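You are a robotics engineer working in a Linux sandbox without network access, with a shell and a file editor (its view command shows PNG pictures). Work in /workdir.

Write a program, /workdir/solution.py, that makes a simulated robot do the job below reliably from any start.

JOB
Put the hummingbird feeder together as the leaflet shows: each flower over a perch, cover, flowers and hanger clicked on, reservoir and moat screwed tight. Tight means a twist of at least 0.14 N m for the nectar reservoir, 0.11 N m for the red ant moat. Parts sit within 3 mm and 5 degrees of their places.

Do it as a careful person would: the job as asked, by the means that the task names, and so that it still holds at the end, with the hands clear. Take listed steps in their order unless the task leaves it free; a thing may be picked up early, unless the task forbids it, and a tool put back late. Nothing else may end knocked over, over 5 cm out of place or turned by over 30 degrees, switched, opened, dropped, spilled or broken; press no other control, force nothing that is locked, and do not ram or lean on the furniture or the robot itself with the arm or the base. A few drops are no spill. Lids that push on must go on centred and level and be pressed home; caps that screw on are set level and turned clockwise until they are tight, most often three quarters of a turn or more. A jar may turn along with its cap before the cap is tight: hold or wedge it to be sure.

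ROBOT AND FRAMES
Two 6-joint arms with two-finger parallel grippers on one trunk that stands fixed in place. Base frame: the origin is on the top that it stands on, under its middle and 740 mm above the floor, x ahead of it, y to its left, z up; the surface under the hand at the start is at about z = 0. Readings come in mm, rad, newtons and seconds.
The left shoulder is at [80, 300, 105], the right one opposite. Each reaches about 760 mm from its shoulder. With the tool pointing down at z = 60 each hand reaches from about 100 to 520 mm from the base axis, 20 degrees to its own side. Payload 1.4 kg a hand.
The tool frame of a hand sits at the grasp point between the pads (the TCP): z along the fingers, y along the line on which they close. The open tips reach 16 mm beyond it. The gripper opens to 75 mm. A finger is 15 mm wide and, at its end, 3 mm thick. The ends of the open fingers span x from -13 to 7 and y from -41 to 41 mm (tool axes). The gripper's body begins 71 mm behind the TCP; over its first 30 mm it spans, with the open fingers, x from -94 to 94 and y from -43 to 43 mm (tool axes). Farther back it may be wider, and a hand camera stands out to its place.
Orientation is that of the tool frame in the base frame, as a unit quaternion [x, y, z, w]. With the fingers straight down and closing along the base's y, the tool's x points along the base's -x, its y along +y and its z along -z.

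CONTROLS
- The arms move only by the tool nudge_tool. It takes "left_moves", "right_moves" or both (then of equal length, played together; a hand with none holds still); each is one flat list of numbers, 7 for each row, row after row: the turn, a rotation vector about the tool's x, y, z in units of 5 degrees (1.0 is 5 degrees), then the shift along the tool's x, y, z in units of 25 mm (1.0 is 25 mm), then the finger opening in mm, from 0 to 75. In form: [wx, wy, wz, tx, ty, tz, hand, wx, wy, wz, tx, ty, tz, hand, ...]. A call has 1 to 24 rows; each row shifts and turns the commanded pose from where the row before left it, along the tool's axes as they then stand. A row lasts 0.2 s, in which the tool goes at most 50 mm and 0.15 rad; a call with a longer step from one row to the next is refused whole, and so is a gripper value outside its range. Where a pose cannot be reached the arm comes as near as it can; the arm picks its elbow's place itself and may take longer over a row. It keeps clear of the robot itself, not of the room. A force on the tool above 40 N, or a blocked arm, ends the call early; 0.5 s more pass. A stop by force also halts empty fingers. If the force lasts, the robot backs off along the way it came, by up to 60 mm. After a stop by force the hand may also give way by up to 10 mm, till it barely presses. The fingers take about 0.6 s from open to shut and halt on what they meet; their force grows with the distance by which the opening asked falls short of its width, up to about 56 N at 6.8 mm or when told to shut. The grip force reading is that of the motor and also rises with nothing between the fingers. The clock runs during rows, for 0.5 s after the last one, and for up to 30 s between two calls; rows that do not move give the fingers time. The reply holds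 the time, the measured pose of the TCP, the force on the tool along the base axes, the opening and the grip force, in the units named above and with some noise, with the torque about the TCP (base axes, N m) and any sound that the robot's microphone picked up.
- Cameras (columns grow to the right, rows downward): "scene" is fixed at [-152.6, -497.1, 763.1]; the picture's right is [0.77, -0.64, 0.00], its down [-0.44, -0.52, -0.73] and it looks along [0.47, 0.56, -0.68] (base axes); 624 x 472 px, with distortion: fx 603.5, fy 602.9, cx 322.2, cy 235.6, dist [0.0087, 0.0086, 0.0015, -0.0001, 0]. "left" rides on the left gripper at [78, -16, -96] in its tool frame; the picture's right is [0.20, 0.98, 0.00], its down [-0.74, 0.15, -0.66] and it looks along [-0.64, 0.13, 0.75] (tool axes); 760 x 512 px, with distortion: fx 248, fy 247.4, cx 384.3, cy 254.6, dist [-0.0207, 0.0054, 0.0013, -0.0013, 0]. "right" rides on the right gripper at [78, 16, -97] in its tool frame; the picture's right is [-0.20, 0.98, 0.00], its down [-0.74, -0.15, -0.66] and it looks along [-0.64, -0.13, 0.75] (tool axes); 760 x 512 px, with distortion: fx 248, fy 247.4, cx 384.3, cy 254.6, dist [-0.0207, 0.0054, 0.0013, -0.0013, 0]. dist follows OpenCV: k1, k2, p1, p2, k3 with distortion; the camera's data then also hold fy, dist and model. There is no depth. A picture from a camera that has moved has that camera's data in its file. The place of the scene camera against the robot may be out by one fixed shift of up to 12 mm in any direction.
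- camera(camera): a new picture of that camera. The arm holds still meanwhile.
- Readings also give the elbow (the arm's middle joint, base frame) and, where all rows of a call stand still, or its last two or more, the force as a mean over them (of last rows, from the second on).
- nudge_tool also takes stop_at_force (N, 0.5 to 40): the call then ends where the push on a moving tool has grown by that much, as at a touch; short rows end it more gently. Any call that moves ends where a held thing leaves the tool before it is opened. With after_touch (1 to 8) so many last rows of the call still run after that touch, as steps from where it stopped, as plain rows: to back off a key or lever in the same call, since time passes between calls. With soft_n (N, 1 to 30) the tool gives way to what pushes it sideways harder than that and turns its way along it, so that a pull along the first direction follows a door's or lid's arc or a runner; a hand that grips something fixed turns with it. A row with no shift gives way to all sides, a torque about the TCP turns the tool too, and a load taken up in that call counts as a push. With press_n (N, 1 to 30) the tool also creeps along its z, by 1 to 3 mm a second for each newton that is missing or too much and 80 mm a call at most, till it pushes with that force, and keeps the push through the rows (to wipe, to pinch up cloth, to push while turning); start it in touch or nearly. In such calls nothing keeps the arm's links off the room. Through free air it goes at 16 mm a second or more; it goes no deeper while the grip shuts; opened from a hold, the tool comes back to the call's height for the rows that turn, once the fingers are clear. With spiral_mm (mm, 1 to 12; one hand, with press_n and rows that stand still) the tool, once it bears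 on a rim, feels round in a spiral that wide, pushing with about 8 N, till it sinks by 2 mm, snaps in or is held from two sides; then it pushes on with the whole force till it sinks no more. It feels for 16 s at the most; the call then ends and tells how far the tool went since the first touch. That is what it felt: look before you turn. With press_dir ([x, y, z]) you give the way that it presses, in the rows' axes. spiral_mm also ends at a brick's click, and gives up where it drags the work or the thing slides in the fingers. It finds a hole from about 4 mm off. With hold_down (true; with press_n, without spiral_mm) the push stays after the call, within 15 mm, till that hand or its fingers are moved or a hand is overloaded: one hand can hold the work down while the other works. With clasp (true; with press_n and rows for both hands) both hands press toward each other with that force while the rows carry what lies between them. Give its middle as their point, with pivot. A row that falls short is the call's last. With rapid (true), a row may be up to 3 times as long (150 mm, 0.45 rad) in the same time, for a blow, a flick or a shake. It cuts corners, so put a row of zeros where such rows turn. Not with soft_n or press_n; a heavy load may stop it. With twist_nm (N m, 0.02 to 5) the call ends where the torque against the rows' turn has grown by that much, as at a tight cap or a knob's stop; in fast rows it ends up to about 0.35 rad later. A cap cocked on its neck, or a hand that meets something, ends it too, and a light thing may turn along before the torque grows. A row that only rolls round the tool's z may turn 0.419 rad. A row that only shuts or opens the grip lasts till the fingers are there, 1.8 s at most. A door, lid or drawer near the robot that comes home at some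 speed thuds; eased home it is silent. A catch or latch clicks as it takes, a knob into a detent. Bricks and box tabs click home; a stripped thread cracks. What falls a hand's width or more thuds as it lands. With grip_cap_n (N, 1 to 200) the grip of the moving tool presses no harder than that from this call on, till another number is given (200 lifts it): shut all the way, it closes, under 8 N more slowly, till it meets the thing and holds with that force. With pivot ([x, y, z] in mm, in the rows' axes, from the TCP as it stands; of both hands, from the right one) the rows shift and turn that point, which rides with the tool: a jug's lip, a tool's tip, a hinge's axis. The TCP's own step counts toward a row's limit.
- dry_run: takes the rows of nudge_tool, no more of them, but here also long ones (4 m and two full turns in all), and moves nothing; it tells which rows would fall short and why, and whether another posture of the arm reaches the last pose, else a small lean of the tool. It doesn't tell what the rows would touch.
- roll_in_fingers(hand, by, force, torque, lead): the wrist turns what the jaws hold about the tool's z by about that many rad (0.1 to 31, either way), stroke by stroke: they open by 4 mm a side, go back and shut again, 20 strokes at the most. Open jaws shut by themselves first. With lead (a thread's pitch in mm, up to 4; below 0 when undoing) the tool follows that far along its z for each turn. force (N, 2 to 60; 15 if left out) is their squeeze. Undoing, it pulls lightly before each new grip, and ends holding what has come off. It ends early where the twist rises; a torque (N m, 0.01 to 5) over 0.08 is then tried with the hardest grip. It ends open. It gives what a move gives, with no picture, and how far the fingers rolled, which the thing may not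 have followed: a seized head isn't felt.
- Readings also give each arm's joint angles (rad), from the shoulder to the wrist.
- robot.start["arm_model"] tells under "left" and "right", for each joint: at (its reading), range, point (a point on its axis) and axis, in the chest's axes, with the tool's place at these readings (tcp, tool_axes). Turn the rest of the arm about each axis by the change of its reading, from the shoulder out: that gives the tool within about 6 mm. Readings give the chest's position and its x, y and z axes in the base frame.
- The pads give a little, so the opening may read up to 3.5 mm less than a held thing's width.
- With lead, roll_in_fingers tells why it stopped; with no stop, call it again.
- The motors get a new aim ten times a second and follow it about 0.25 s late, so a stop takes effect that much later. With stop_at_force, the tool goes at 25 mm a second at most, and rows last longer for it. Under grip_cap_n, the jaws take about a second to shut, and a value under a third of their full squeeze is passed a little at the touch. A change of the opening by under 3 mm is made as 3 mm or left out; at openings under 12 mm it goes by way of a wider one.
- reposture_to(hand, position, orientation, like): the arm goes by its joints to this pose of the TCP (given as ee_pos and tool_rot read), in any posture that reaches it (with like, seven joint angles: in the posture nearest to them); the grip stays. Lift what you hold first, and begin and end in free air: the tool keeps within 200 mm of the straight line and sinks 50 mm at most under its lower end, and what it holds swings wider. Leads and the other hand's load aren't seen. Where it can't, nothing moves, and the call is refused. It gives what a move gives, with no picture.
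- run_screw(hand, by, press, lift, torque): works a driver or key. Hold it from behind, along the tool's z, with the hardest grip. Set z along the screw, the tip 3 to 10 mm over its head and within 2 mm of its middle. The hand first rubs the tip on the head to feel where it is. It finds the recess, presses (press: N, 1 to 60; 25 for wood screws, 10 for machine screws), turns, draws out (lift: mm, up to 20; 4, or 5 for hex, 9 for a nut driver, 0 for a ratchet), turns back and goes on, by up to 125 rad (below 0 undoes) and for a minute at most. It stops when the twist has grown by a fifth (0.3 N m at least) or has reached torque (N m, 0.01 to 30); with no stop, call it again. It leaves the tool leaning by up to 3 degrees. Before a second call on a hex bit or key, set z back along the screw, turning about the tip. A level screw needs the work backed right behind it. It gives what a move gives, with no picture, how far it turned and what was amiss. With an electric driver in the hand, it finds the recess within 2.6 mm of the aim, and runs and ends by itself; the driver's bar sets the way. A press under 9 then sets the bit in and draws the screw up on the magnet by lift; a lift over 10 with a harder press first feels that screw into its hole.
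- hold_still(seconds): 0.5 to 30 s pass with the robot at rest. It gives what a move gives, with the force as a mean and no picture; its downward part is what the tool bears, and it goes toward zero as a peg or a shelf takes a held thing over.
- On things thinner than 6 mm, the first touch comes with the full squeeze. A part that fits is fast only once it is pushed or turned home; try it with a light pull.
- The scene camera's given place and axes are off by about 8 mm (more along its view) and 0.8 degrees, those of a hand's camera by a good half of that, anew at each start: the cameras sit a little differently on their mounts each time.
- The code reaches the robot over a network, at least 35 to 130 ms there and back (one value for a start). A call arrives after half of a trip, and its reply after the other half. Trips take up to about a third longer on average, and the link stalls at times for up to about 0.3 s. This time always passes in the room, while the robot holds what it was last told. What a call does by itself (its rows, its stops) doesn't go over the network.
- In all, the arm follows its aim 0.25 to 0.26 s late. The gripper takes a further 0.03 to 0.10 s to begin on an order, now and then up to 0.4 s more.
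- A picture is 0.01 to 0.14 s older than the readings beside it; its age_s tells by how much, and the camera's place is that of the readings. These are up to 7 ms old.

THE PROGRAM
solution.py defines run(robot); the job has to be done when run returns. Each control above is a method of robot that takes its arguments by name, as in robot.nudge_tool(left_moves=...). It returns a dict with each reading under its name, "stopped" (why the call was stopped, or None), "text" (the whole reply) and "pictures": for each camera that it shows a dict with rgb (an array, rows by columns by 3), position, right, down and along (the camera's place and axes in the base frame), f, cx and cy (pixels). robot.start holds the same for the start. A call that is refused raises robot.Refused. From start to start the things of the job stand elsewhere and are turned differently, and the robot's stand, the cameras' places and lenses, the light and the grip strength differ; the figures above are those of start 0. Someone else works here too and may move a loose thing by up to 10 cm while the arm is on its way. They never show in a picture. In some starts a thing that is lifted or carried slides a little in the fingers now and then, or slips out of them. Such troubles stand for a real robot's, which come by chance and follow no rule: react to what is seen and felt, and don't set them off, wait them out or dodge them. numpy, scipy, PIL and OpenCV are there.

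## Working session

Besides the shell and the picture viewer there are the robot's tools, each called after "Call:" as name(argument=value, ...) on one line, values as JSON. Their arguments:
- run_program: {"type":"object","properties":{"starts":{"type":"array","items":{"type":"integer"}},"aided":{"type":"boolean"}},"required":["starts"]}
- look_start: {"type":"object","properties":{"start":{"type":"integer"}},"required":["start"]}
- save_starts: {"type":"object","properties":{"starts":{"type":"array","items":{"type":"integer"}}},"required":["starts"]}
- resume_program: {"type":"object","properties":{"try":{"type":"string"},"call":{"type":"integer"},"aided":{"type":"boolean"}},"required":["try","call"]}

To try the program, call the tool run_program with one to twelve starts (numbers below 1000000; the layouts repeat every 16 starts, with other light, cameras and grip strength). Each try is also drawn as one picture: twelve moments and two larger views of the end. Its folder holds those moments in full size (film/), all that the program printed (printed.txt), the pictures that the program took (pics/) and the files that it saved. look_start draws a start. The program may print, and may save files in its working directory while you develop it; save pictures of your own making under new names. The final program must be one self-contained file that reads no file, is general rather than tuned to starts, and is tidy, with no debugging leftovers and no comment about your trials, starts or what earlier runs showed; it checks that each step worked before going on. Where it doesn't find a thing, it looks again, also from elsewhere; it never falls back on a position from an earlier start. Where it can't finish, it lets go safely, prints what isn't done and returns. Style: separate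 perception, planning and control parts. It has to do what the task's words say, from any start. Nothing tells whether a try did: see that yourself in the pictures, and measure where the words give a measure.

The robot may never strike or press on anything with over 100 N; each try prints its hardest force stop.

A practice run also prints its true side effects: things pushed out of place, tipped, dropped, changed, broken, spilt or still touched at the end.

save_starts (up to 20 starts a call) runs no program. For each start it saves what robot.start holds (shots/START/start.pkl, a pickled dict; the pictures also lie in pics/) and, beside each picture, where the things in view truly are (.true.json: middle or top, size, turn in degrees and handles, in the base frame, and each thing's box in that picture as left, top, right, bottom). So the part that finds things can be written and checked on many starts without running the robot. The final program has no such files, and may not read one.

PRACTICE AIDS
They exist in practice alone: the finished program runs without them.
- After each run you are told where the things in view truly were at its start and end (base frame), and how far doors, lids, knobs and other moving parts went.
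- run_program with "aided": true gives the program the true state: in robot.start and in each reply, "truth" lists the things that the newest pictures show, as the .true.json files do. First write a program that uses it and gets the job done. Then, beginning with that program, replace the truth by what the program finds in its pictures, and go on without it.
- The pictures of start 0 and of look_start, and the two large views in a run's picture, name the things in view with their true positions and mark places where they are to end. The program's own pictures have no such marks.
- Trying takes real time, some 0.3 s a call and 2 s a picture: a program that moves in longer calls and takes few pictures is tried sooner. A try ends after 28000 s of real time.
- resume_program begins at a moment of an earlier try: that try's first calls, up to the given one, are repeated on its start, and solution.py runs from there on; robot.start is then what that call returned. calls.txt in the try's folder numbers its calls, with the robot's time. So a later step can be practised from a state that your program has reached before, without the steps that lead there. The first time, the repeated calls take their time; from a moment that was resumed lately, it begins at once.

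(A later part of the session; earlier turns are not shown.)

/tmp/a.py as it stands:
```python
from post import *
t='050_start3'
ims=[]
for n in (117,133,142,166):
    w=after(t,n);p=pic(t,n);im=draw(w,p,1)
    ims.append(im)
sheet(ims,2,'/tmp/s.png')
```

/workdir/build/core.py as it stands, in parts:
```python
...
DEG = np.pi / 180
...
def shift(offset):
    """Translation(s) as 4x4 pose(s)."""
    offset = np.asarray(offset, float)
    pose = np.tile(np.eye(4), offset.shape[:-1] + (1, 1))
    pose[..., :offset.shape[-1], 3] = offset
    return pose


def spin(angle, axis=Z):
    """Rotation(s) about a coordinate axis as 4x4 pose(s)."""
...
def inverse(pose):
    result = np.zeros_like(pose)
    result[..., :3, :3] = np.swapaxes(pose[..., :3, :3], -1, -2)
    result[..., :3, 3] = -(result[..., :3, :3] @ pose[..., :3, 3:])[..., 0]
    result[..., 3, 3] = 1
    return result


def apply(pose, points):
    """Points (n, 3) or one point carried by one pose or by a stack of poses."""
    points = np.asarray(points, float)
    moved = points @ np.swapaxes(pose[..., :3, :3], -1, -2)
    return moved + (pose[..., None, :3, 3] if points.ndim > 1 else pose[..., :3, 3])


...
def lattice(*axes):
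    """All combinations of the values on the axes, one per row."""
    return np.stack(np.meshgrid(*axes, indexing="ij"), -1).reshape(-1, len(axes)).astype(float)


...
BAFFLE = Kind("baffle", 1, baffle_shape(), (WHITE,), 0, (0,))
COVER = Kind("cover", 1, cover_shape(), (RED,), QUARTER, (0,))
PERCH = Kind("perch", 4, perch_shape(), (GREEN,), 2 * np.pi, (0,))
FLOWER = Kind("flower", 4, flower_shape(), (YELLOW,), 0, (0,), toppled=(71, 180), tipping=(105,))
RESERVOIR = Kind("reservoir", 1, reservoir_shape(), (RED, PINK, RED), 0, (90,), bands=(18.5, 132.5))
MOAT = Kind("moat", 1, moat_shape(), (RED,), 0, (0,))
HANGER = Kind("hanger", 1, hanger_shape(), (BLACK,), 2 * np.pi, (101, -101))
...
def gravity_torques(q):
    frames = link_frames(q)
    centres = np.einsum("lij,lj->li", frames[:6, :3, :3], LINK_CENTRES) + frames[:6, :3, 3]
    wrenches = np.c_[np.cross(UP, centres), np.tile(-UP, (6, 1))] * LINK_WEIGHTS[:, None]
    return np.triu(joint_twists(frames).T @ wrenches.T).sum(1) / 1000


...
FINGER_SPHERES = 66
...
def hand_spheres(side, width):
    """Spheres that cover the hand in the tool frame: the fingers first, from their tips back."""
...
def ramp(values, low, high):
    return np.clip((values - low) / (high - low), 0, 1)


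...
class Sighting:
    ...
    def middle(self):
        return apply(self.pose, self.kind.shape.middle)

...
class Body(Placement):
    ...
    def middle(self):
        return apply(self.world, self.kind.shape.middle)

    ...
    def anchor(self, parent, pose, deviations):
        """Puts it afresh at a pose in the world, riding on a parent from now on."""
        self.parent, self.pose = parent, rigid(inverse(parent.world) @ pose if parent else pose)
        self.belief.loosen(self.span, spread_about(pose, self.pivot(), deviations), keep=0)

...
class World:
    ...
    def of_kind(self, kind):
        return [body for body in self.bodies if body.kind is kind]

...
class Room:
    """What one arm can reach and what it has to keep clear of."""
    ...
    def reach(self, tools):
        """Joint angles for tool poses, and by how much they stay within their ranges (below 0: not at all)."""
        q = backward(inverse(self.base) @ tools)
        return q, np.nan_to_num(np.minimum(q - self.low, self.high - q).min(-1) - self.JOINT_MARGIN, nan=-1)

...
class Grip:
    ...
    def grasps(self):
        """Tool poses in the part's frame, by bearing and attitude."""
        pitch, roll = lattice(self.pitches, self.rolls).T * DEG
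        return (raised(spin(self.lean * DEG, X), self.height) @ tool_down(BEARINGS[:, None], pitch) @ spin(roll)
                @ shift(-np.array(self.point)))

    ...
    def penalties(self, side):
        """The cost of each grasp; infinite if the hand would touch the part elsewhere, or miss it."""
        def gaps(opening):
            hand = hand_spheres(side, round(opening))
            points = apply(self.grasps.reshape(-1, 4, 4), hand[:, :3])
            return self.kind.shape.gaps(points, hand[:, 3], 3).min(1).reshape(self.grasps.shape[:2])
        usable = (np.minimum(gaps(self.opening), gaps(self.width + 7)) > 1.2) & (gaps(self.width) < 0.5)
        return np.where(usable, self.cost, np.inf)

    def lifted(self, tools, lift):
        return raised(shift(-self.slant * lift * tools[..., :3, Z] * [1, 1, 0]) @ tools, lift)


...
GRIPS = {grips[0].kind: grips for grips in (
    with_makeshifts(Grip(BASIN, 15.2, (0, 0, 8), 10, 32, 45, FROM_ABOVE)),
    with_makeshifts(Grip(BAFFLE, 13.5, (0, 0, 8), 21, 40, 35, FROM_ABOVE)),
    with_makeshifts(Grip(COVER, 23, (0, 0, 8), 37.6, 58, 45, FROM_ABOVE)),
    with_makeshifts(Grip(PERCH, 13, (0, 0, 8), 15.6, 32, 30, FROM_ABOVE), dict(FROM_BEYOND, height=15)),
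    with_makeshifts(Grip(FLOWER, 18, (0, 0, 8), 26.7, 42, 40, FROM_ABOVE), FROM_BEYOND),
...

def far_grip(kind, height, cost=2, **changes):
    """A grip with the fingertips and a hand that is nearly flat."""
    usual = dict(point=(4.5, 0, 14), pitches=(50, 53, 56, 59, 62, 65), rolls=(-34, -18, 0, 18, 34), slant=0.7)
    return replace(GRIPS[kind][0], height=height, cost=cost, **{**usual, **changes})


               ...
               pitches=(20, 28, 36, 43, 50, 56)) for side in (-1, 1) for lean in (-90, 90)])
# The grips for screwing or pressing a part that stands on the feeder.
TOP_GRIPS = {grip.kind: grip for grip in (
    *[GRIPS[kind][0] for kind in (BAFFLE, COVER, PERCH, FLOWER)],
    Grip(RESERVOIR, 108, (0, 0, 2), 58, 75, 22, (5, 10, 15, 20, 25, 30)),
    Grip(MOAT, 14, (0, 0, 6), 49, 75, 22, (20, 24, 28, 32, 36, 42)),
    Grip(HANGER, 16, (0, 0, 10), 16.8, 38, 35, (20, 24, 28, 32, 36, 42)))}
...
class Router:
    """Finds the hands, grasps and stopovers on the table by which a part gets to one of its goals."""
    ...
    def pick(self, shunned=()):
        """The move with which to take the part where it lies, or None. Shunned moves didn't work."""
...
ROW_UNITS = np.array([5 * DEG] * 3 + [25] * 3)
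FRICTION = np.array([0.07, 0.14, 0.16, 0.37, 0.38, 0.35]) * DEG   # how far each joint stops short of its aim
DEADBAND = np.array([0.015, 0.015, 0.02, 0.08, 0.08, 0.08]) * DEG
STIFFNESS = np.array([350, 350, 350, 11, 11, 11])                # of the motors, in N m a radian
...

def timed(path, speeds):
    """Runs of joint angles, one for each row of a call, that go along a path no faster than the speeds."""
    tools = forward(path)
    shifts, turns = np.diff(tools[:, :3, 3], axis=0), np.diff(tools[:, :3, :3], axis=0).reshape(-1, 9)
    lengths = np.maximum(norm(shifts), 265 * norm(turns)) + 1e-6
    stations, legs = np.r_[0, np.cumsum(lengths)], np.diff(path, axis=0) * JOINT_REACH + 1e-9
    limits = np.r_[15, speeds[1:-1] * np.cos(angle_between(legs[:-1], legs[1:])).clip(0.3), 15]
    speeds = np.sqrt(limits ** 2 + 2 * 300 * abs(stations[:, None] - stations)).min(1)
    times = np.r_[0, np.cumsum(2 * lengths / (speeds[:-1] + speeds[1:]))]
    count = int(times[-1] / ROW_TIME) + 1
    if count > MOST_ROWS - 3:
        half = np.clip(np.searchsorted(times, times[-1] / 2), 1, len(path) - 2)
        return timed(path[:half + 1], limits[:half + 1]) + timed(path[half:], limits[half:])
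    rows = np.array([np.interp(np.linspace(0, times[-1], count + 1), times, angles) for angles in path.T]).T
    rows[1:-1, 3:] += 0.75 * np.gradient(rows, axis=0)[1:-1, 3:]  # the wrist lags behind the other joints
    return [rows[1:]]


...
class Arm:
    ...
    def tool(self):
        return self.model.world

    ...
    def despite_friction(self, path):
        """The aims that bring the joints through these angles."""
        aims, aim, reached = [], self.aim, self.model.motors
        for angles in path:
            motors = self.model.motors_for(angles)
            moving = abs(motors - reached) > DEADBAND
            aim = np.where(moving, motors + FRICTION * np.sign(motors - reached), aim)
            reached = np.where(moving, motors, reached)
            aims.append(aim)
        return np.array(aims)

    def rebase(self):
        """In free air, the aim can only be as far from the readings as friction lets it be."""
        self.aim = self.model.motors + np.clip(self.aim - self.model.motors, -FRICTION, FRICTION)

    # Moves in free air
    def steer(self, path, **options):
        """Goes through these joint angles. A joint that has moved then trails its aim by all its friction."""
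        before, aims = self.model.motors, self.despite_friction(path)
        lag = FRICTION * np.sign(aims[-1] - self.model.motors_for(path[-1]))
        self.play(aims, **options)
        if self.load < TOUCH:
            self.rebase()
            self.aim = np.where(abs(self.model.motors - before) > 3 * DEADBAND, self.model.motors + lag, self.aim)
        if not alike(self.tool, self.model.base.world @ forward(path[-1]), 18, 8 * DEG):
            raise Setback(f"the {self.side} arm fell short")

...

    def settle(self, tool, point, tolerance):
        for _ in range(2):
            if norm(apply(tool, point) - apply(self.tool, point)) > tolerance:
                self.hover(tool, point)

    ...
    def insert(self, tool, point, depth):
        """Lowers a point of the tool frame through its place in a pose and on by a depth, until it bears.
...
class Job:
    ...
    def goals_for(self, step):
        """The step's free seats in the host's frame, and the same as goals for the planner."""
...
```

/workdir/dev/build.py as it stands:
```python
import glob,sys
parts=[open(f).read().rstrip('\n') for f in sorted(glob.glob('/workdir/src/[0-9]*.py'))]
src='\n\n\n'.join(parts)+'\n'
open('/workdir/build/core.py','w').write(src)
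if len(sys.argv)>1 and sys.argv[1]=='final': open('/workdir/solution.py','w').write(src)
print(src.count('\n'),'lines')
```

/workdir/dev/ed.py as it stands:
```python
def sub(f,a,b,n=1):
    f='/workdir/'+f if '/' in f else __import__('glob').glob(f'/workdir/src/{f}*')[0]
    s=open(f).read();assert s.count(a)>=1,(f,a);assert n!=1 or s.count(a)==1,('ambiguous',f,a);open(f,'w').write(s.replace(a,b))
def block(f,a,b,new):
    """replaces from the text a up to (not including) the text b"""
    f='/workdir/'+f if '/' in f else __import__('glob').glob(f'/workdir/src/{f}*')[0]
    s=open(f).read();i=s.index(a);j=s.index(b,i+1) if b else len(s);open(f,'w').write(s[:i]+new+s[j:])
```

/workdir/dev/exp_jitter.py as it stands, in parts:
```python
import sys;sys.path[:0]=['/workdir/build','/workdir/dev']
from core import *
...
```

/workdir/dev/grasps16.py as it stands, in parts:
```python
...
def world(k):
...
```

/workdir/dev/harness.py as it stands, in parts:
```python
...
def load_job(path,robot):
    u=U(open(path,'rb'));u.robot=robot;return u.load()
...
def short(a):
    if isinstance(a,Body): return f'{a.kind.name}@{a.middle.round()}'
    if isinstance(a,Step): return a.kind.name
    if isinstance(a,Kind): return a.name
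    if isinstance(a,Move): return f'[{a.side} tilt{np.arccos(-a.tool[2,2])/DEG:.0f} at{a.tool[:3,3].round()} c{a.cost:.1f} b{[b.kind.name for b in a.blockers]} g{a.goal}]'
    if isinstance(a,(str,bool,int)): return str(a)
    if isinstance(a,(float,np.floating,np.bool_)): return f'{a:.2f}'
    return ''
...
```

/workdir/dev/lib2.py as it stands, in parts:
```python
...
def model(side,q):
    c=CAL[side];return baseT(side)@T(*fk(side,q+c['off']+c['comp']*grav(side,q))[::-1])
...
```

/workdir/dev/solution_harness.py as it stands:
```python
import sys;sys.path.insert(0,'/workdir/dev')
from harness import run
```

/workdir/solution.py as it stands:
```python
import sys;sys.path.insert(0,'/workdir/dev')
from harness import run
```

```bash
cd /workdir && sed -n 1,111p src/20_shapes.py | sed -n 28,100p; cat > /tmp/q.py <<'E'
def margins(g,side='right'):
    hand=hand_spheres(side,round(g.width))[:FINGER_SPHERES]
    G=g.grasps[0];out=np.full(len(G),9.)
    for d in np.arange(9,-1,-.5):
        P=apply(G@shift(d*np.array([-.7,0,-.7])),hand[:,:3])
        gaps=g.kind.shape.gaps(P,hand[:,3],3).reshape(len(G),-1,2).min(1).max(1)
        out[gaps>-0.2]=d-.5
    return out
for g in [x for gs in GRIPS.values() for x in gs]+list(FAR_GRIPS):
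    pr=lattice(g.pitches,g.rolls);m=margins(g);ok=np.isfinite(g.penalties('right')).any(0)
    print(g.kind.name,g.height,g.point,g.cost,{int(r):m[(pr[:,1]==r)&ok].tolist() for r in g.rolls if r<=0})
E
dev/pp < /tmp/q.py
```

```text
        pose = spin(tilt * DEG, X) @ shift(-self.shape.middle)
        return raised(pose, -apply(pose, self.shape.vertices)[:, Z].min())

    def rests(self, fallen=False):
        return [self.lying(tilt) for tilt in self.tilts + self.toppled * fallen]

    def period_at(self, rest):
        """The turn about the vertical that leaves it looking the same in that resting pose."""
        return self.period if abs(rest[Z, Z]) > 0.999 else 2 * np.pi


def fourfold(*pieces):
    return [placed(spin(k * QUARTER), piece) for k in range(4) for piece in pieces]


def basin_shape():
    return Shape([lathe([(67.5, 0), (67.6, 25.5), (64, 25.5), (63.8, 4)], 64), lathe([(5, 4), (5, 19.2)], 16)]
                 + fourfold(box((65, 92.5), (-8.7, 8.7), (0, 3.5)),
                            box((PEG_RADIUS - 3.4, PEG_RADIUS + 3.4), (-3.4, 3.4), (3.5, 20.2))))


def baffle_shape():
    return Shape([lathe([(38.2, 0), (38.2, 1.7), (11, 1.7), (11, 17.3), (5.3, 17.3), (5.3, 1)], 40)])


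def cover_shape():
    spigot = lathe([(3.7, COVER_DECK), (3.7, 20.4), (3, 21.6), (1.7, 21.6), (1.7, 21.7)], 12)
    return Shape([lathe([(70.7, 0), (71.4, COVER_DECK), (18.9, COVER_DECK), (18.9, 28.7), (14.2, 28.7), (14.2, 1)], 64)]
                 + fourfold(placed(shift([SPIGOT_RADIUS]), spigot)))


def perch_shape():
    wall = circle(24)
    hole = 3.7 * wall / abs(wall).max(1)[:, None]
    bar = lathe([(1.4, -21.4), (2.45, -20.3), (2.8, -18.8), (2.8, 18.8), (2.45, 20.3), (1.4, 21.4)], 12)
    return Shape([loft([level(7.95 * wall, 0), level(7.95 * wall, 19), level(hole, 19), level(hole, 1)]),
                  placed(raised(spin(QUARTER, Y), 3.6), lathe([(3, 6), (3, 31.7)], 12)),
                  placed(shift([31.7, 0, 3.1]) @ spin(QUARTER, X), bar)], grain=1)


def flower_shape():
    return Shape([lathe([(8.9, 0), (8.9, 14.3), (13.45, 14.3), (13.65, 21.8), (3.8, 21.8), (3.8, 21.9)], 24)], grain=1)


def reservoir_shape():
    return Shape([lathe([(13.85, 0), (13.85, 17), (18, 17.5), (18.2, 21.5), (28.85, 45.9), (28.85, 121.2),
                         (24.5, 127.7), (18.8, 132.9), (18.8, 134.5), (3.5, 134.7), (3.5, 147.9)], 32)])


def moat_shape():
    return Shape([lathe([(24.5, 0), (24.6, 26.1), (21.4, 26.1), (21.4, 4.4), (9.2, 4.4), (9.2, 28), (3.85, 28),
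                         (3.85, 39.1)], 32)])


def hanger_shape():
    arc = np.linspace(-0.72, 3.57, 18)
    hook = np.vstack([[0, 19], [0, 25.7], [0.8, 28.5], np.c_[13.9 * np.cos(arc), 45.9 + 13.9 * np.sin(arc)]])
    return Shape([lathe([(14.6, 0), (14.6, 2.9), (8.55, 2.9), (8.55, 18.2), (6.75, 19.9)], 24), wire(hook, 2.25)],
                 grain=1)


def leaflet_shape():
    return Shape([placed(spin(LEAFLET_LEAN, Y), box((0, 3), (-210, 210), (1.5, LEAFLET_LENGTH))),
                  box((4, 193), (-210, 210), (0, 2))], grain=6)


LEAFLET_LEAN, LEAFLET_LENGTH = 30 * DEG, 306
RED, PINK, YELLOW, GREEN, WHITE, BLACK, TAN, CREAM = range(8)

BASIN = Kind("basin", 1, basin_shape(), (RED,), QUARTER, (0,))
BAFFLE = Kind("baffle", 1, baffle_shape(), (WHITE,), 0, (0,))
COVER = Kind("cover", 1, cover_shape(), (RED,), QUARTER, (0,))
PERCH = Kind("perch", 4, perch_shape(), (GREEN,), 2 * np.pi, (0,))
basin 15.2 (0, 0, 8) 0 {0: [9.0, 9.0, 9.0, 9.0, 9.0, 9.0, 9.0, 9.0, 9.0, 9.0]}
baffle 13.5 (0, 0, 8) 0 {0: [9.0, 9.0, 9.0, 9.0, 9.0, 9.0, 9.0, 9.0, 9.0, 9.0]}
cover 23 (0, 0, 8) 0 {0: [9.0, 9.0, 9.0, 9.0, 9.0, 9.0, 9.0, 9.0, 9.0, 9.0]}
perch 13 (0, 0, 8) 0 {0: [9.0, 9.0, 9.0, 9.0, 9.0, 9.0, 9.0, 9.0, 9.0, 9.0]}
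perch 15 (0, 0, 11) 1 {0: [8.5, 9.0, 9.0, 9.0]}
flower 18 (0, 0, 8) 0 {0: [9.0, 9.0, 9.0, 9.0, 9.0, 9.0, 9.0, 9.0, 9.0, 9.0]}
flower 18 (0, 0, 11) 1 {0: [9.0, 9.0, 9.0, 9.0]}
reservoir 92 (0, 0, 1) 0 {0: [9.0, 9.0, 9.0, 9.0, 9.0, 9.0, 9.0, 9.0, 9.0]}
reservoir 92 (0, 0, 1) 1 {0: [9.0, 9.0, 9.0, 9.0, 9.0]}
reservoir 62 (0, 0, 5) 1 {0: [9.0, 9.0, 9.0, 9.0]}
reservoir 110 (0, 0, 5) 1 {0: [9.0, 9.0, 9.0, 9.0]}
reservoir 6.5 (1, 0, 11) 3 {0: [9.0, 9.0, 8.0, 8.5]}
moat 13 (0, 0, 7) 0 {0: [9.0, 9.0, 9.0, 9.0, 9.0, 9.0, 9.0, 9.0, 9.0, 9.0]}
hanger 14.2 (0, 0, 11) 0 {0: [9.0, 9.0, 9.0, 9.0, 8.5]}
hanger 14.2 (3, 0, 13) 1 {0: [5.5, 5.0]}
hanger 13.5 (-6, 0, 11) 1 {0: [9.0, 9.0, 9.0]}
hanger 1.5 (-2, 0, 10) 1.5 {0: [9.0, 9.0, 9.0, 9.0, 9.0, 9.0, 9.0, 9.0, 9.0]}
hanger 31 (0, 0, 14.5) 2.5 {-90: [6.0]}
baffle 14.5 (4.5, 0, 14) 2 {-34: [], -18: [1.5, 1.5, 1.5, 1.5, 1.0, 1.5], 0: [4.0, 4.0, 4.5, 4.5, 4.5, 4.5]}
cover 25.5 (4.5, 0, 14) 2 {-34: [], -18: [0.0, -0.5, -0.5, -1.0, -1.0, -1.0], 0: [4.0, 4.0, 4.5, 4.5, 4.5, 4.5]}
perch 16 (4.5, 0, 14) 2 {-34: [0.5, 0.5, 0.5], -18: [2.5, 2.5, 2.5, 2.5, 2.5, 2.5], 0: [4.0, 4.0, 4.0, 4.0, 4.5, 4.5]}
flower 18 (3, 0, 12) 1 {0: [7.5, 7.5, 7.5, 7.5, 7.5, 8.0]}
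flower 18.5 (4.5, 0, 14) 2 {-34: [-1.0, -1.0, -1.0, -1.0, -1.0, -1.0], -18: [1.5, 1.5, 1.0, 1.0, 1.0, 1.0], 0: [4.5, 4.5, 4.5, 4.5, 5.0, 5.0]}
flower 19.5 (5.5, 0, 17.5) 3 {-34: [-1.0, -1.0, -1.0, -1.0, -1.0, -1.0], -18: [-1.0, -1.0, -1.0, -1.0, -1.0, -1.0], 0: [0.5, 0.5, 0.5, 0.5, 1.0, 1.0]}
flower 18 (0, 0, 10) 1 {0: [9.0, 9.0, 9.0, 9.0, 9.0, 9.0]}
flower 5 (0, 0, 12) 1 {0: [9.0, 9.0, 9.0, 9.0, 9.0, 9.0, 7.5, 8.5, 9.0, 9.0, 9.0]}
moat 20 (3, 0, 12) 1 {0: [9.0, 9.0, 9.0, 9.0, 9.0, 9.0]}
moat 35 (4.5, 0, 14) 2 {-34: [], -18: [3.0, 2.0, 2.0, 2.0, 2.0, 2.0], 0: [5.0, 5.0, 5.0, 5.0, 5.0, 5.0]}
reservoir 75 (0, 0, 8) 2 {-30: [], 0: [9.0, 9.0, 9.0, 9.0, 9.0, 9.0]}
hanger 45.9 (3, -13.9, 14) 3 {0: [1.0, 0.0, -1.0, -1.0, -1.0, -1.0]}
hanger 45.9 (3, -13.9, 14) 3 {0: [3.0, 3.0, 3.0, 3.0, 3.0, 3.5]}
hanger 45.9 (3, 13.9, 14) 3 {0: [3.0, 3.0, 3.0, 3.0, 3.0, 3.5]}
hanger 45.9 (3, 13.9, 14) 3 {0: [1.0, 0.0, -1.0, -1.0, -1.0, -1.0]}
```

```bash
cd /workdir && cp build/core.py /tmp/core_before.py && python3 - <<'E'
import sys;sys.path.insert(0,'/workdir/dev')
from ed import *
block('65','''        """The cost of each grasp; infinite''','    def lifted(','''        """The cost of each grasp. The hand must touch the part nowhere else, and both pads should meet it well."""
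        def gaps(opening, shortfall=0):
            hand = hand_spheres(side, round(opening))
            points = apply(self.grasps.reshape(-1, 4, 4), hand[:, :3] - [shortfall, 0, shortfall])
            return self.kind.shape.gaps(points, hand[:, 3], 3).reshape(*self.grasps.shape[:2], -1)

        def missed(shortfall):
            fingers = gaps(self.width, shortfall)[..., :FINGER_SPHERES]
            return np.maximum(fingers[..., ::2].min(-1), fingers[..., 1::2].min(-1)) > 0
        usable = (np.minimum(gaps(self.opening), gaps(self.width + 7)).min(-1) > 1.2) & ~missed(0)
        return np.where(usable, self.cost + 2.5 * missed(1.2) + 1.5 * missed(2.4) + 0.7 * missed(3.6), np.inf)

''')
block('65','def far_grip(','# The grips for screwing','''def far_grip(kind, height, cost=1, **changes):
    """A grip with the ends of the fingers and a hand that is nearly flat."""
    usual = dict(point=(1.5, 0, 11), pitches=(50, 53, 56, 59, 63), rolls=(-26, -14, 0, 14, 26), slant=0.7)
    return replace(GRIPS[kind][0], height=height, cost=cost, **{**usual, **changes})


# Further grips for a part that lies far away, or has toppled.
FINGERTIPS = dict(point=(4.5, 0, 14), cost=1.5)
FAR_GRIPS = (
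    far_grip(BAFFLE, 14), far_grip(BAFFLE, 14.5, **FINGERTIPS),
    far_grip(COVER, 24.5), far_grip(COVER, 25.5, **FINGERTIPS),
    far_grip(PERCH, 15.5), far_grip(PERCH, 16, **FINGERTIPS),
    far_grip(FLOWER, 18, opening=39), far_grip(FLOWER, 18, point=(3, 0, 12.5), opening=39),
    far_grip(FLOWER, 18.5, **FINGERTIPS), far_grip(FLOWER, 19.5, point=(5.5, 0, 17), rolls=(0,)),
    far_grip(FLOWER, 18, point=(0, 0, 10), pitches=(-90, -71, -55, 71, 90, 105), rolls=(0,), slant=0),
    far_grip(FLOWER, 5, point=(0, 0, 12), pitches=(-160, -145, -135, -130, -125, -120, 130, 140, 150, 160, 180),
             rolls=(0,), width=17.8, opening=36, slant=0),
    far_grip(MOAT, 20, point=(3, 0, 12), rolls=(0,)), far_grip(MOAT, 35, width=7.7, opening=24, **FINGERTIPS),
    far_grip(RESERVOIR, 75, 2, point=(0, 0, 8), pitches=(25, 35, 45, 135, 145, 155), rolls=(0,)),
    *[far_grip(HANGER, 45.9, 2, point=(3, 13.9 * side, 14), width=4.5, opening=17, lean=lean, rolls=(0,),
               pitches=(20, 28, 36, 43, 50, 56)) for side in (-1, 1) for lean in (-90, 90)])
''')
E
python3 dev/build.py; cat dev/reach.py | head -40; cat > /tmp/q.py <<'E'
for g in [x for gs in GRIPS.values() for x in gs]+list(FAR_GRIPS)+list(TOP_GRIPS.values()):
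    pr=lattice(g.pitches,g.rolls);p=g.penalties('right')
    print(g.kind.name,g.height,g.point,g.cost,{int(r):p.min(0)[(pr[:,1]==r)].round(1).tolist() for r in g.rolls if r<=0},np.isfinite(p).mean().round(2))
E
dev/pp < /tmp/q.py
```

```text
3154 lines
import sys;sys.path.insert(0,'/tmp')
from a import *
def probe(kind,variants):
    g=GRIPS[kind];hand=hand_spheres('right',g.opening)
    for p,r,x,z in variants:
        G=shift(g.height*UP)@tool_down(0,p*DEG)@spin(r*DEG)@shift([-x,0,-z]);c=apply(G,hand[:,:3]);low=c[:,2]-hand[:,3]
        best=max((R for R in range(600,760) for yaw in np.arange(-20,21,5) if all(np.isfinite(q:=backward(raised(shift([R,0,0])@spin(yaw*DEG)@G,h))).all() and (q>JOINT_LOW+.04).all() and (q<JOINT_HIGH-.04).all() for h in(0,32))),default=0)
        print(kind.name,(p,r,x,z),'reach',best,'tips %.1f cam %.1f body %.1f'%(low[:66].min(),low[-1],low[66:-1].min()))
probe(FLOWER,[(49,0,0,8),(53,0,3,12),(56,0,3,13),(56,20,2,12),(58,25,1,12),(58,-25,1,12),(60,30,1,12),(60,-30,1,12)])
probe(MOAT,[(49,0,0,7),(50,0,6,13),(54,0,8,13),(52,0,10,14)])
w=world(3);b=w.of_kind(RESERVOIR)[0];g=GRIPS[RESERVOIR];B=Bench(w,'right',b,75);T=b.world@g.grasps;ok=B.costs(T,40,True,False)<np.inf
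for i,j in np.argwhere(ok):
    c=B.room.clearance(B.room.reach(np.stack([T[i,j],raised(T[i,j],40)]))[0],75);print(i,j,[(t.kind.name,round(x)) for t,x in zip(B.room.things,c.things.min(0)) if x<15])
basin 15.2 (0, 0, 8) 0 {0: [0.0, 0.0, 0.0, 0.0, 0.0, 0.0, 0.0, 0.0, 0.0, 0.0]} 1.0
baffle 13.5 (0, 0, 8) 0 {0: [0.0, 0.0, 0.0, 0.0, 0.0, 0.0, 0.0, 0.0, 0.0, 0.0]} 1.0
cover 23 (0, 0, 8) 0 {0: [0.0, 0.0, 0.0, 0.0, 0.0, 0.0, 0.0, 0.0, 0.0, 0.0]} 1.0
perch 13 (0, 0, 8) 0 {0: [0.0, 0.0, 0.0, 0.0, 0.0, 0.0, 0.0, 0.0, 0.0, 0.0]} 0.62
perch 15 (0, 0, 11) 1 {0: [1.0, 1.0, 1.0, 1.0]} 1.0
flower 18 (0, 0, 8) 0 {0: [0.0, 0.0, 0.0, 0.0, 0.0, 0.0, 0.0, 0.0, 0.0, 0.0]} 1.0
flower 18 (0, 0, 11) 1 {0: [1.0, 1.0, 1.0, 1.0]} 1.0
reservoir 92 (0, 0, 1) 0 {0: [0.0, 0.0, 0.0, 0.0, 0.0, 0.0, 0.0, 0.0, 0.0]} 1.0
reservoir 92 (0, 0, 1) 1 {0: [1.0, 1.0, 1.0, 1.0, 1.0]} 1.0
reservoir 62 (0, 0, 5) 1 {0: [1.0, 1.0, 1.0, 1.0]} 1.0
reservoir 110 (0, 0, 5) 1 {0: [1.0, 1.0, 1.0, 1.0]} 1.0
reservoir 6.5 (1, 0, 11) 3 {0: [3.0, 3.0, inf, 3.0, 3.0]} 0.8
moat 13 (0, 0, 7) 0 {0: [0.0, 0.0, 0.0, 0.0, 0.0, 0.0, 0.0, 0.0, 0.0, 0.0]} 1.0
hanger 14.2 (0, 0, 11) 0 {0: [0.0, 0.0, 0.0, 0.0, 0.0]} 0.78
hanger 14.2 (3, 0, 13) 1 {0: [1.0, 1.0]} 1.0
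hanger 13.5 (-6, 0, 11) 1 {0: [1.0, 1.0, 1.0]} 1.0
hanger 1.5 (-2, 0, 10) 1.5 {0: [1.5, 1.5, 1.5, 1.5, 1.5, 1.5, 1.5, 1.5, 1.5]} 1.0
hanger 31 (0, 0, 14.5) 2.5 {-90: [2.5]} 1.0
baffle 14 (1.5, 0, 11) 1 {-26: [inf, inf, inf, inf, inf], -14: [inf, inf, inf, inf, inf], 0: [1.0, 1.0, 1.0, 1.0, 1.0]} 0.2
baffle 14.5 (4.5, 0, 14) 1.5 {-26: [6.2, 6.2, inf, inf, inf], -14: [3.7, 3.7, 3.7, 3.7, 3.7], 0: [2.2, 2.2, 2.2, 2.2, 2.2]} 0.73
cover 24.5 (1.5, 0, 11) 1 {-26: [inf, inf, inf, inf, inf], -14: [1.0, 1.0, 1.0, 1.0, 1.0], 0: [1.0, 1.0, 1.0, 1.0, 1.0]} 0.57
cover 25.5 (4.5, 0, 14) 1.5 {-26: [inf, inf, inf, inf, inf], -14: [6.2, 6.2, 6.2, 6.2, 6.2], 0: [2.2, 2.2, 2.2, 2.2, 1.5]} 0.6
perch 15.5 (1.5, 0, 11) 1 {-26: [inf, inf, inf, inf, inf], -14: [1.0, 1.0, 1.0, 1.0, 1.0], 0: [1.0, 1.0, 1.0, 1.0, 1.0]} 0.56
perch 16 (4.5, 0, 14) 1.5 {-26: [3.7, 3.7, 3.7, 3.7, 3.7], -14: [3.7, 3.7, 3.7, 3.7, 3.7], 0: [2.2, 2.2, 2.2, 2.2, 2.2]} 0.99
flower 18 (1.5, 0, 11) 1 {-26: [1.0, 1.7, 1.7, 1.7, 1.7], -14: [1.0, 1.0, 1.0, 1.0, 1.0], 0: [1.0, 1.0, 1.0, 1.0, 1.0]} 1.0
flower 18 (3, 0, 12.5) 1 {-26: [3.2, 3.2, 3.2, 3.2, 3.2], -14: [1.0, 1.0, 1.0, 1.0, 1.0], 0: [1.0, 1.0, 1.0, 1.0, 1.0]} 1.0
flower 18.5 (4.5, 0, 14) 1.5 {-26: [6.2, 6.2, 6.2, inf, inf], -14: [3.7, 3.7, 3.7, 3.7, 3.7], 0: [2.2, 1.5, 1.5, 1.5, 1.5]} 0.84
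flower 19.5 (5.5, 0, 17) 1 {0: [5.7, 5.7, 5.7, 5.7, 3.2]} 1.0
flower 18 (0, 0, 10) 1 {0: [1.0, 1.0, 1.0, 1.0, 1.0, 1.0]} 1.0
flower 5 (0, 0, 12) 1 {0: [1.0, 1.0, 1.0, 1.0, 1.0, 1.0, 1.0, 1.0, 1.0, 1.0, 1.0]} 1.0
moat 20 (3, 0, 12) 1 {0: [1.0, 1.0, 1.0, 1.0, 1.0]} 1.0
moat 35 (4.5, 0, 14) 1.5 {-26: [3.7, 3.7, 3.7, 3.7, 3.7], -14: [2.2, 2.2, 2.2, 2.2, 2.2], 0: [1.5, 1.5, 1.5, 1.5, 1.5]} 1.0
reservoir 75 (0, 0, 8) 2 {0: [2.0, 2.0, 2.0, 2.0, 2.0, 2.0]} 1.0
hanger 45.9 (3, -13.9, 14) 2 {0: [2.7, 2.7, 2.7, 2.7, 2.7, 2.7]} 0.65
hanger 45.9 (3, -13.9, 14) 2 {0: [2.7, 2.7, 2.7, 2.7, 2.7, 2.7]} 0.68
hanger 45.9 (3, 13.9, 14) 2 {0: [2.7, 2.7, 2.7, 2.7, 2.7, 2.7]} 0.68
hanger 45.9 (3, 13.9, 14) 2 {0: [2.7, 2.7, 2.7, 2.7, 2.7, 2.7]} 0.65
baffle 13.5 (0, 0, 8) 0 {0: [0.0, 0.0, 0.0, 0.0, 0.0, 0.0, 0.0, 0.0, 0.0, 0.0]} 1.0
cover 23 (0, 0, 8) 0 {0: [0.0, 0.0, 0.0, 0.0, 0.0, 0.0, 0.0, 0.0, 0.0, 0.0]} 1.0
perch 13 (0, 0, 8) 0 {0: [0.0, 0.0, 0.0, 0.0, 0.0, 0.0, 0.0, 0.0, 0.0, 0.0]} 0.62
flower 18 (0, 0, 8) 0 {0: [0.0, 0.0, 0.0, 0.0, 0.0, 0.0, 0.0, 0.0, 0.0, 0.0]} 1.0
reservoir 108 (0, 0, 2) 0 {0: [0.0, 0.0, 0.0, 0.0, 0.0, 0.0]} 1.0
moat 14 (0, 0, 6) 0 {0: [0.0, 0.0, 0.0, 0.0, 0.0, 0.0]} 1.0
hanger 16 (0, 0, 10) 0 {0: [0.0, 0.0, 0.0, 0.0, 0.0, 0.0]} 0.42
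```

```bash
cd /workdir && cat dev/grasps16.py | head -50; cat > /tmp/q.py <<'E'
import importlib.util
sp=importlib.util.spec_from_file_location('old','/tmp/core_before.py');old=importlib.util.module_from_spec(sp);sys.modules['old']=old;sp.loader.exec_module(old)
for a,b in zip([x for gs in GRIPS.values() for x in gs]+list(TOP_GRIPS.values()),[x for gs in old.GRIPS.values() for x in gs]+list(old.TOP_GRIPS.values())):
    for s in SIDES:
        if (a.penalties(s)!=b.penalties(s)).any(): print('differs',a.kind.name,a.height,s,(a.penalties(s)!=b.penalties(s)).sum())
job=load_job(sorted(glob.glob('/workdir/runs/072_start91/ck/342_*'))[-1],None);w=job.world
b=max(w.of_kind(FLOWER),key=lambda b:b.middle[0]);step=STEPS[3]
P0=b.world.copy()
for k in range(8):
    b.anchor(None,shift(np.r_[w.random.normal(0,3,2),0])@P0@spin(k*2*DEG),ON_TABLE)
    t=time.time();m=Router(w,b,job.goals_for(step)[1]).pick()
    G=inverse(b.world)@m.tool;q=Room(w,'right').reach(m.tool)[0]
    print(short(m),m.grip.point,'roll',round(np.arcsin(m.tool[2,1])/DEG),'elbow',round(q[2]/DEG),round(time.time()-t,1))
E
dev/pp < /tmp/q.py
```

```text
import sys;sys.path.insert(0,'/workdir/dev')
from mock import *
def world(k):
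    T=layout(k)
    def observe(w,pic):
        if not w.bodies:
            for kind,P in T:
                b=Body(w.belief,kind);w.bodies.append(b);b.anchor(None,P,ON_TABLE);b.confirmed=b.turn_known=True
                w.floor.extend(apply(P,kind.shape.vertices),0 if kind is LEAFLET else 35)
    World.observe=observe
    return World(start(k))
if __name__=='__main__':
  for k in range(16):
    w=world(k)
    for b in w.bodies:
        if b.kind not in GRIPS: continue
        n=[];m=[]
        for side in SIDES:
            B=Bench(w,side,b)
            n.append([int((B.costs(b.world@g.grasps,g,34,g.penalties(side)<np.inf)<np.inf).sum()) for g in GRIPS[b.kind]+tuple(g for g in FAR_GRIPS if g.kind is b.kind and not within_reach(b.middle,520))]);m.append(int(sum((B.costs(b.world@g.grasps,g,34,g.penalties(side)<np.inf,False)<np.inf).sum() for g in GRIPS[b.kind]+tuple(g for g in FAR_GRIPS if g.kind is b.kind and not within_reach(b.middle,520)))))
        d=[(b.middle-nominal_base(s)[:3,3])[:2] for s in SIDES];d=min(d,key=norm)
        if np.sum(n)<8 or norm(d)>570: print(k,b.kind.name,b.middle.round(),'r',round(norm(d)),'axis rel. outward',round(wrap(np.arctan2(b.world[1,2],b.world[0,2])-np.arctan2(d[1],d[0]))/DEG),n,m)
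  for k,gs in GRIPS.items():
    if len(gs)>1: print(k.name,[np.isfinite(g.penalties('left')).sum(0).tolist() for g in gs])
differs hanger 31 left 24
differs hanger 31 right 24
[right tilt53 at[ 745. -207.   26.] c5.9 b[] gNone] (1.5, 0, 11) roll -11 elbow 39 2.5
[right tilt53 at[ 746. -215.   26.] c5.9 b[] gNone] (1.5, 0, 11) roll -11 elbow 38 2.1
[right tilt53 at[ 744. -216.   26.] c5.8 b[] gNone] (1.5, 0, 11) roll -11 elbow 39 2.1
[right tilt59 at[ 749. -209.   25.] c7.2 b[] gNone] (1.5, 0, 11) roll 22 elbow 47 1.0
[right tilt53 at[ 744. -214.   28.] c5.9 b[] gNone] (3, 0, 12.5) roll -11 elbow 41 2.1
[right tilt53 at[ 737. -216.   26.] c5.6 b[] gNone] (1.5, 0, 11) roll -11 elbow 42 2.1
[right tilt53 at[ 740. -209.   28.] c5.6 b[] gNone] (3, 0, 12.5) roll -11 elbow 44 2.1
[right tilt53 at[ 744. -215.   26.] c5.6 b[] gNone] (1.5, 0, 11) roll -11 elbow 41 2.1
```

```bash
cd /workdir && python3 - <<'E'
import sys;sys.path.insert(0,'/workdir/dev')
from ed import *
sub('70','''def timed(path, speeds):''','''def friction(q):
    """How far each joint stops short of its aim. The shoulder sticks more when the arm is stretched out."""
    return np.array([0.07, 0.14 + 0.2 * ramp(abs(gravity_torques(q)[1]), 7.5, 11), 0.16, 0.37, 0.38, 0.35]) * DEG


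def timed(path, speeds):''')
sub('70','''FRICTION = np.array([0.07, 0.14, 0.16, 0.37, 0.38, 0.35]) * DEG   # how far each joint stops short of its aim
''','')
sub('70','''        aims, aim, reached = [], self.aim, self.model.motors
''','''        aims, aim, reached, lag = [], self.aim, self.model.motors, friction(path[-1])
''')
sub('70','motors + FRICTION * np.sign(motors - reached)','motors + lag * np.sign(motors - reached)')
sub('70','''        self.aim = self.model.motors + np.clip(self.aim - self.model.motors, -FRICTION, FRICTION)
''','''        lag = friction(self.model.angles)
        self.aim = self.model.motors + np.clip(self.aim - self.model.motors, -lag, lag)
''')
sub('70','lag = FRICTION * np.sign(aims[-1]','lag = friction(path[-1]) * np.sign(aims[-1]')
sub('70','''    def settle(self, tool, point, tolerance):
        for _ in range(2):''','''    def settle(self, tool, point, tolerance):
        for _ in range(4):''')
E
grep -n FRICTION src/* dev/*.py; python3 dev/build.py; cat > /tmp/q.py <<'E'
import importlib.util
sp=importlib.util.spec_from_file_location('old','/tmp/core_before.py');old=importlib.util.module_from_spec(sp);sys.modules['old']=old;sp.loader.exec_module(old)
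print(GRIPS[HANGER][4].penalties('left').T,old.GRIPS[old.HANGER][4].penalties('left').T)
E
dev/pp < /tmp/q.py; echo '{"try":"072_start91","call":342}' > dev/resume.json; ls runs/072_start91/ck | grep 342; echo '{"setbacks":3,"until":"reservoir"}' > dev/limit.json; cmp solution.py dev/solution_harness.py
```

```text
3159 lines
[[2.5 2.5 2.5 2.5 3.2 4.7 4.7 4.7 3.2 3.2 2.5 2.5 2.5 2.5 2.5 2.5 3.2 4.7 4.7 4.7 3.2 3.2 2.5 2.5]
 [2.5 2.5 2.5 3.2 3.2 4.7 4.7 4.7 3.2 2.5 2.5 2.5 2.5 2.5 2.5 3.2 3.2 4.7 4.7 4.7 3.2 2.5 2.5 2.5]] [[2.5 2.5 2.5 2.5 2.5 2.5 2.5 2.5 2.5 2.5 2.5 2.5 2.5 2.5 2.5 2.5 2.5 2.5 2.5 2.5 2.5 2.5 2.5 2.5]
 [2.5 2.5 2.5 2.5 2.5 2.5 2.5 2.5 2.5 2.5 2.5 2.5 2.5 2.5 2.5 2.5 2.5 2.5 2.5 2.5 2.5 2.5 2.5 2.5]]
342_703.2.pkl
```

Call:
resume_program(try="072_start91", call=342, aided=true)

```text
start 91: the program ran to its end; ended at 808 s after 54 calls; force stops 0; side effects: none; picture: runs/073_start91/film.png
truly, at the start (base frame, mm): feeder basin middle [369.0, 10.0, 13.0], turned -28.0 degrees; white baffle ring middle [136.0, -48.0, 9.0], turned -1.0 degrees; green perch middle [292.0, -274.0, 10.0], turned -11.0 degrees; green perch middle [195.0, 101.0, 10.0], turned 140.0 degrees; green perch middle [651.0, -447.0, 10.0], turned -18.0 degrees; green perch middle [397.0, -372.0, 10.0], turned -35.0 degrees; feeder cover middle [310.0, 235.0, 15.0], turned -127.0 degrees; yellow flower port middle [238.0, -95.0, 11.0], turned 41.0 degrees; yellow flower port middle [400.0, -250.0, 11.0], turned -39.0 degrees; yellow flower port middle [760.0, -203.0, 11.0], turned -137.0 degrees; yellow flower port middle [558.0, -518.0, 11.0], turned -69.0 degrees; nectar reservoir middle [541.0, -329.0, 29.0], turned -169.0 degrees; red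 ant moat middle [731.0, -283.0, 20.0], turned 36.0 degrees; hanger middle [416.0, -154.0, 8.0], turned -40.0 degrees; drying block middle [608.0, -170.0, 13.0], turned -45.0 degrees; leaflet middle [631.0, 87.0, 133.0], turned -46.0 degrees
truly, at the end (base frame, mm): feeder basin middle [309.0, 14.0, 13.0], turned 1.0 degrees; white baffle ring middle [309.0, 13.0, 13.0], turned -84.0 degrees; green perch middle [379.0, -54.0, 14.0], turned -44.0 degrees; green perch middle [239.0, 82.0, 14.0], turned 136.0 degrees; green perch middle [241.0, -56.0, 14.0], turned -134.0 degrees; green perch middle [377.0, 84.0, 14.0], turned 46.0 degrees; feeder cover middle [309.0, 14.0, 34.0], turned 91.0 degrees; yellow flower port middle [343.0, 49.0, 42.0], turned -5.0 degrees; yellow flower port middle [344.0, -20.0, 41.0], turned 104.0 degrees; yellow flower port middle [275.0, -21.0, 41.0], turned -90.0 degrees; yellow flower port middle [274.0, 48.0, 41.0], turned 151.0 degrees; nectar reservoir middle [541.0, -329.0, 29.0], turned -169.0 degrees; red ant moat middle [731.0, -283.0, 20.0], turned 36.0 degrees; hanger middle [416.0, -154.0, 8.0], turned -40.0 degrees; leaflet middle [631.0, 87.0, 133.0], turned -46.0 degrees; drying block middle [608.0, -170.0, 13.0], turned -45.0 degrees
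[348] the flower isn't where it was. ENOUGH
calls 396 pics 13 clock 808 real 99 cpu 24
```

```bash
cd /workdir && sed -n 1,70p runs/073_start91/log.txt | cut -c1-200
```

```text
 342    703 == CK look_round 
 342    703 == CK place_basin 
 342    703 == CK a baffle
 342    703 == CK a cover
 342    703 == CK a perch
 342    703 == CK a flower
 342    703 pick() -> [right tilt53 at[ 744. -215.   26.] c5.7 b[] gNone] 2.9s
 342    703 take(flower@[ 752. -213.   11.] [right tilt53 at[ 744. -215.   26.] c5.7 b[] gNone])
 342    703  approach(flower@[ 752. -213.   11.] [right tilt53 at[ 744. -215.   26.] c5.7 b[] gNone])
 343    710      . r 17r F[-3.1 -1.5 -0.4] Tz0.05 w39.3 z79.9
 344    714      . r 16r F[-6.4 -0.4  0.8] Tz0.02 w39.3 z82.8
 344    714   travel() -> True 0.1s
 345    714   LOOK right 0.4s lea moa12 flo13
 346    716     . r 4r F[2.7 0.7 0.7] Tz0.01 w39.3 z81.2
 347    718     . r 7r F[ 1.6 -0.7  0.7] Tz0.03 w39.3 z37.5
 348    718   LOOK right 0.3s lea moa8
 348    718   SETBACK the flower isn't where it was
 348    718 PRINT Trying again: the flower isn't where it was.
 348    718 == CK a flower
 348    718 search()
 349    723     . r 15r F[ 5.7 -1.4  1.4] Tz0.02 w39.3 z144.0
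 349    723  travel() -> True 1.2s
 350    723  LOOK right 0.9s moa14 flo13
 350    723 pick() -> [right tilt53 at[ 746. -216.   28.] c5.9 b[] gNone] 2.0s
 350    723 take(flower@[ 754. -215.   11.] [right tilt53 at[ 746. -216.   28.] c5.9 b[] gNone])
 350    723  approach(flower@[ 754. -215.   11.] [right tilt53 at[ 746. -216.   28.] c5.9 b[] gNone])
 351    729      . r 11r F[-3.4 -0.5  1.4] Tz-0.07 w39.3 z78.3
 351    729   travel() -> True 0.0s
 352    729   LOOK right 1.3s moa10 flo11
 353    732     . r 7r F[-6.7 -1.5 -0.6] Tz-0.02 w39.3 z53.1
 354    732   LOOK right 0.3s lea moa7 flo8
 355    734     . r 4r F[ 6.6  0.1 -0.1] Tz0.00 w39.3 z39.6
 356    735     . r 4r F[2.4 0.7 1. ] Tz0.02 w39.3 z46.0
 357    736     . r 3r F[6.7 0.6 0.2] Tz-0.01 w39.3 z46.2
 358    738     . r 3r F[ 5.9 -0.2  0.1] Tz0.02 w26.9 z46.6
 358    738  close() ->  0.0s
 359    740    . r 7r F[6.2 1.  0.5] Tz-0.01 w26.9 z78.7
 360    740  LOOK right 0.3s lea moa12 floH[ 0. -5. -0.1]
 360    740 place() -> [right tilt53 at[261. 176.  26.] c2.2 b[] gNone] 2.2s
 360    740 set_down(flower@[ 739. -213.   44.] [right tilt53 at[261. 176.  26.] c2.2 b[] gNone])
 361    749     . r 23r F[ 0.6  2.3 -0.5] Tz0.07 w26.9 z75.6
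 361    749  travel() -> True 1.3s
 362    749  LOOK right 1.6s lea floF floF perF perF covF basF[-4.5 -4.8 -0.1] floH[ 4.1 1.3 -0.4]
 363    752    . r 6r F[-0.4 -1.   0.5] Tz-0.06 w26.9 z53.3
 364    754    . r 4r F[ 0.5 -1.9  0.8] Tz-0.04 w26.9 z51.1
 365    755    . r 4r F[-0.4 -0.2  1.7] Tz-0.04 w26.9 z45.3
 366    756    . r 4r F[-0.2  0.2  2.7] Tz0.01 w26.9 z44.4
 367    758    . r 4r F[-0.1  3.1  0.2] Tz0.00 w26.9 z45.9
 367    758  let_go(39)
 368    759     . r 3r F[-0.4 -0.3 -1.8] Tz-0.02 w38.9 z44.3
 369    761     . r 8r F[ 0.7  0.3 -1.4] Tz0.05 w38.9 z85.6
 370    761   LOOK right 0.4s lea floF floF perF perF covF flo6
 370    761 pick() -> [left tilt0 at[267. 180.  26.] c0.0 b[] gNone] 0.4s
 370    761 take(flower@[267. 180.  11.] [left tilt0 at[267. 180.  26.] c0.0 b[] gNone])
 370    761  approach(flower@[267. 180.  11.] [left tilt0 at[267. 180.  26.] c0.0 b[] gNone])
 371    769      . r 22r F[-0.9 -0.2 -0.9] Tz-0.01 w38.9 z190.4
 371    769   travel() -> True 1.8s
 372    773      . l 12r F[ 1.6 -0.8  1.1] Tz-0.04 w42.2 z56.7
 372    773   travel() -> True 1.2s
 373    773   LOOK left 0.6s lea floF floF perF perF covF basF[-4.7 -4.3 -0.1] flo4
 374    775     . l 4r F[-2.3  0.6 -1.4] Tz-0.02 w42.2 z58.6
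 375    777     . l 6r F[-0.6  0.4  0.9] Tz0.02 w42.2 z25.9
 376    778     . l 3r F[-2.4  0.9 -0.2] Tz0.01 w42.2 z25.8
 377    780     . l 3r F[-0.4  0.8  2.2] Tz0.02 w26.4 z26.2
 377    780  close() ->  0.0s
 378    782    . l 6r F[ 0.1  0.4 -1.1] Tz0.06 w26.4 z57.5
 379    782  LOOK left 0.7s lea floF floF perF perF covF basF[-4.7 -4.1 -0.1] floH[ 2.  0.6 -0. ]
 379    782 place() -> [left tilt1 at[271. -25.  59.] c0.0 b[] g0] 0.0s
 379    782 put_on(flower flower@[267. 181.  42.] [left tilt1 at[271. -25.  59.] c0.0 b[] g0])
 380    786     . l 12r F[-1.1  3.3 -0.9] Tz-0.04 w26.4 z86.9
```

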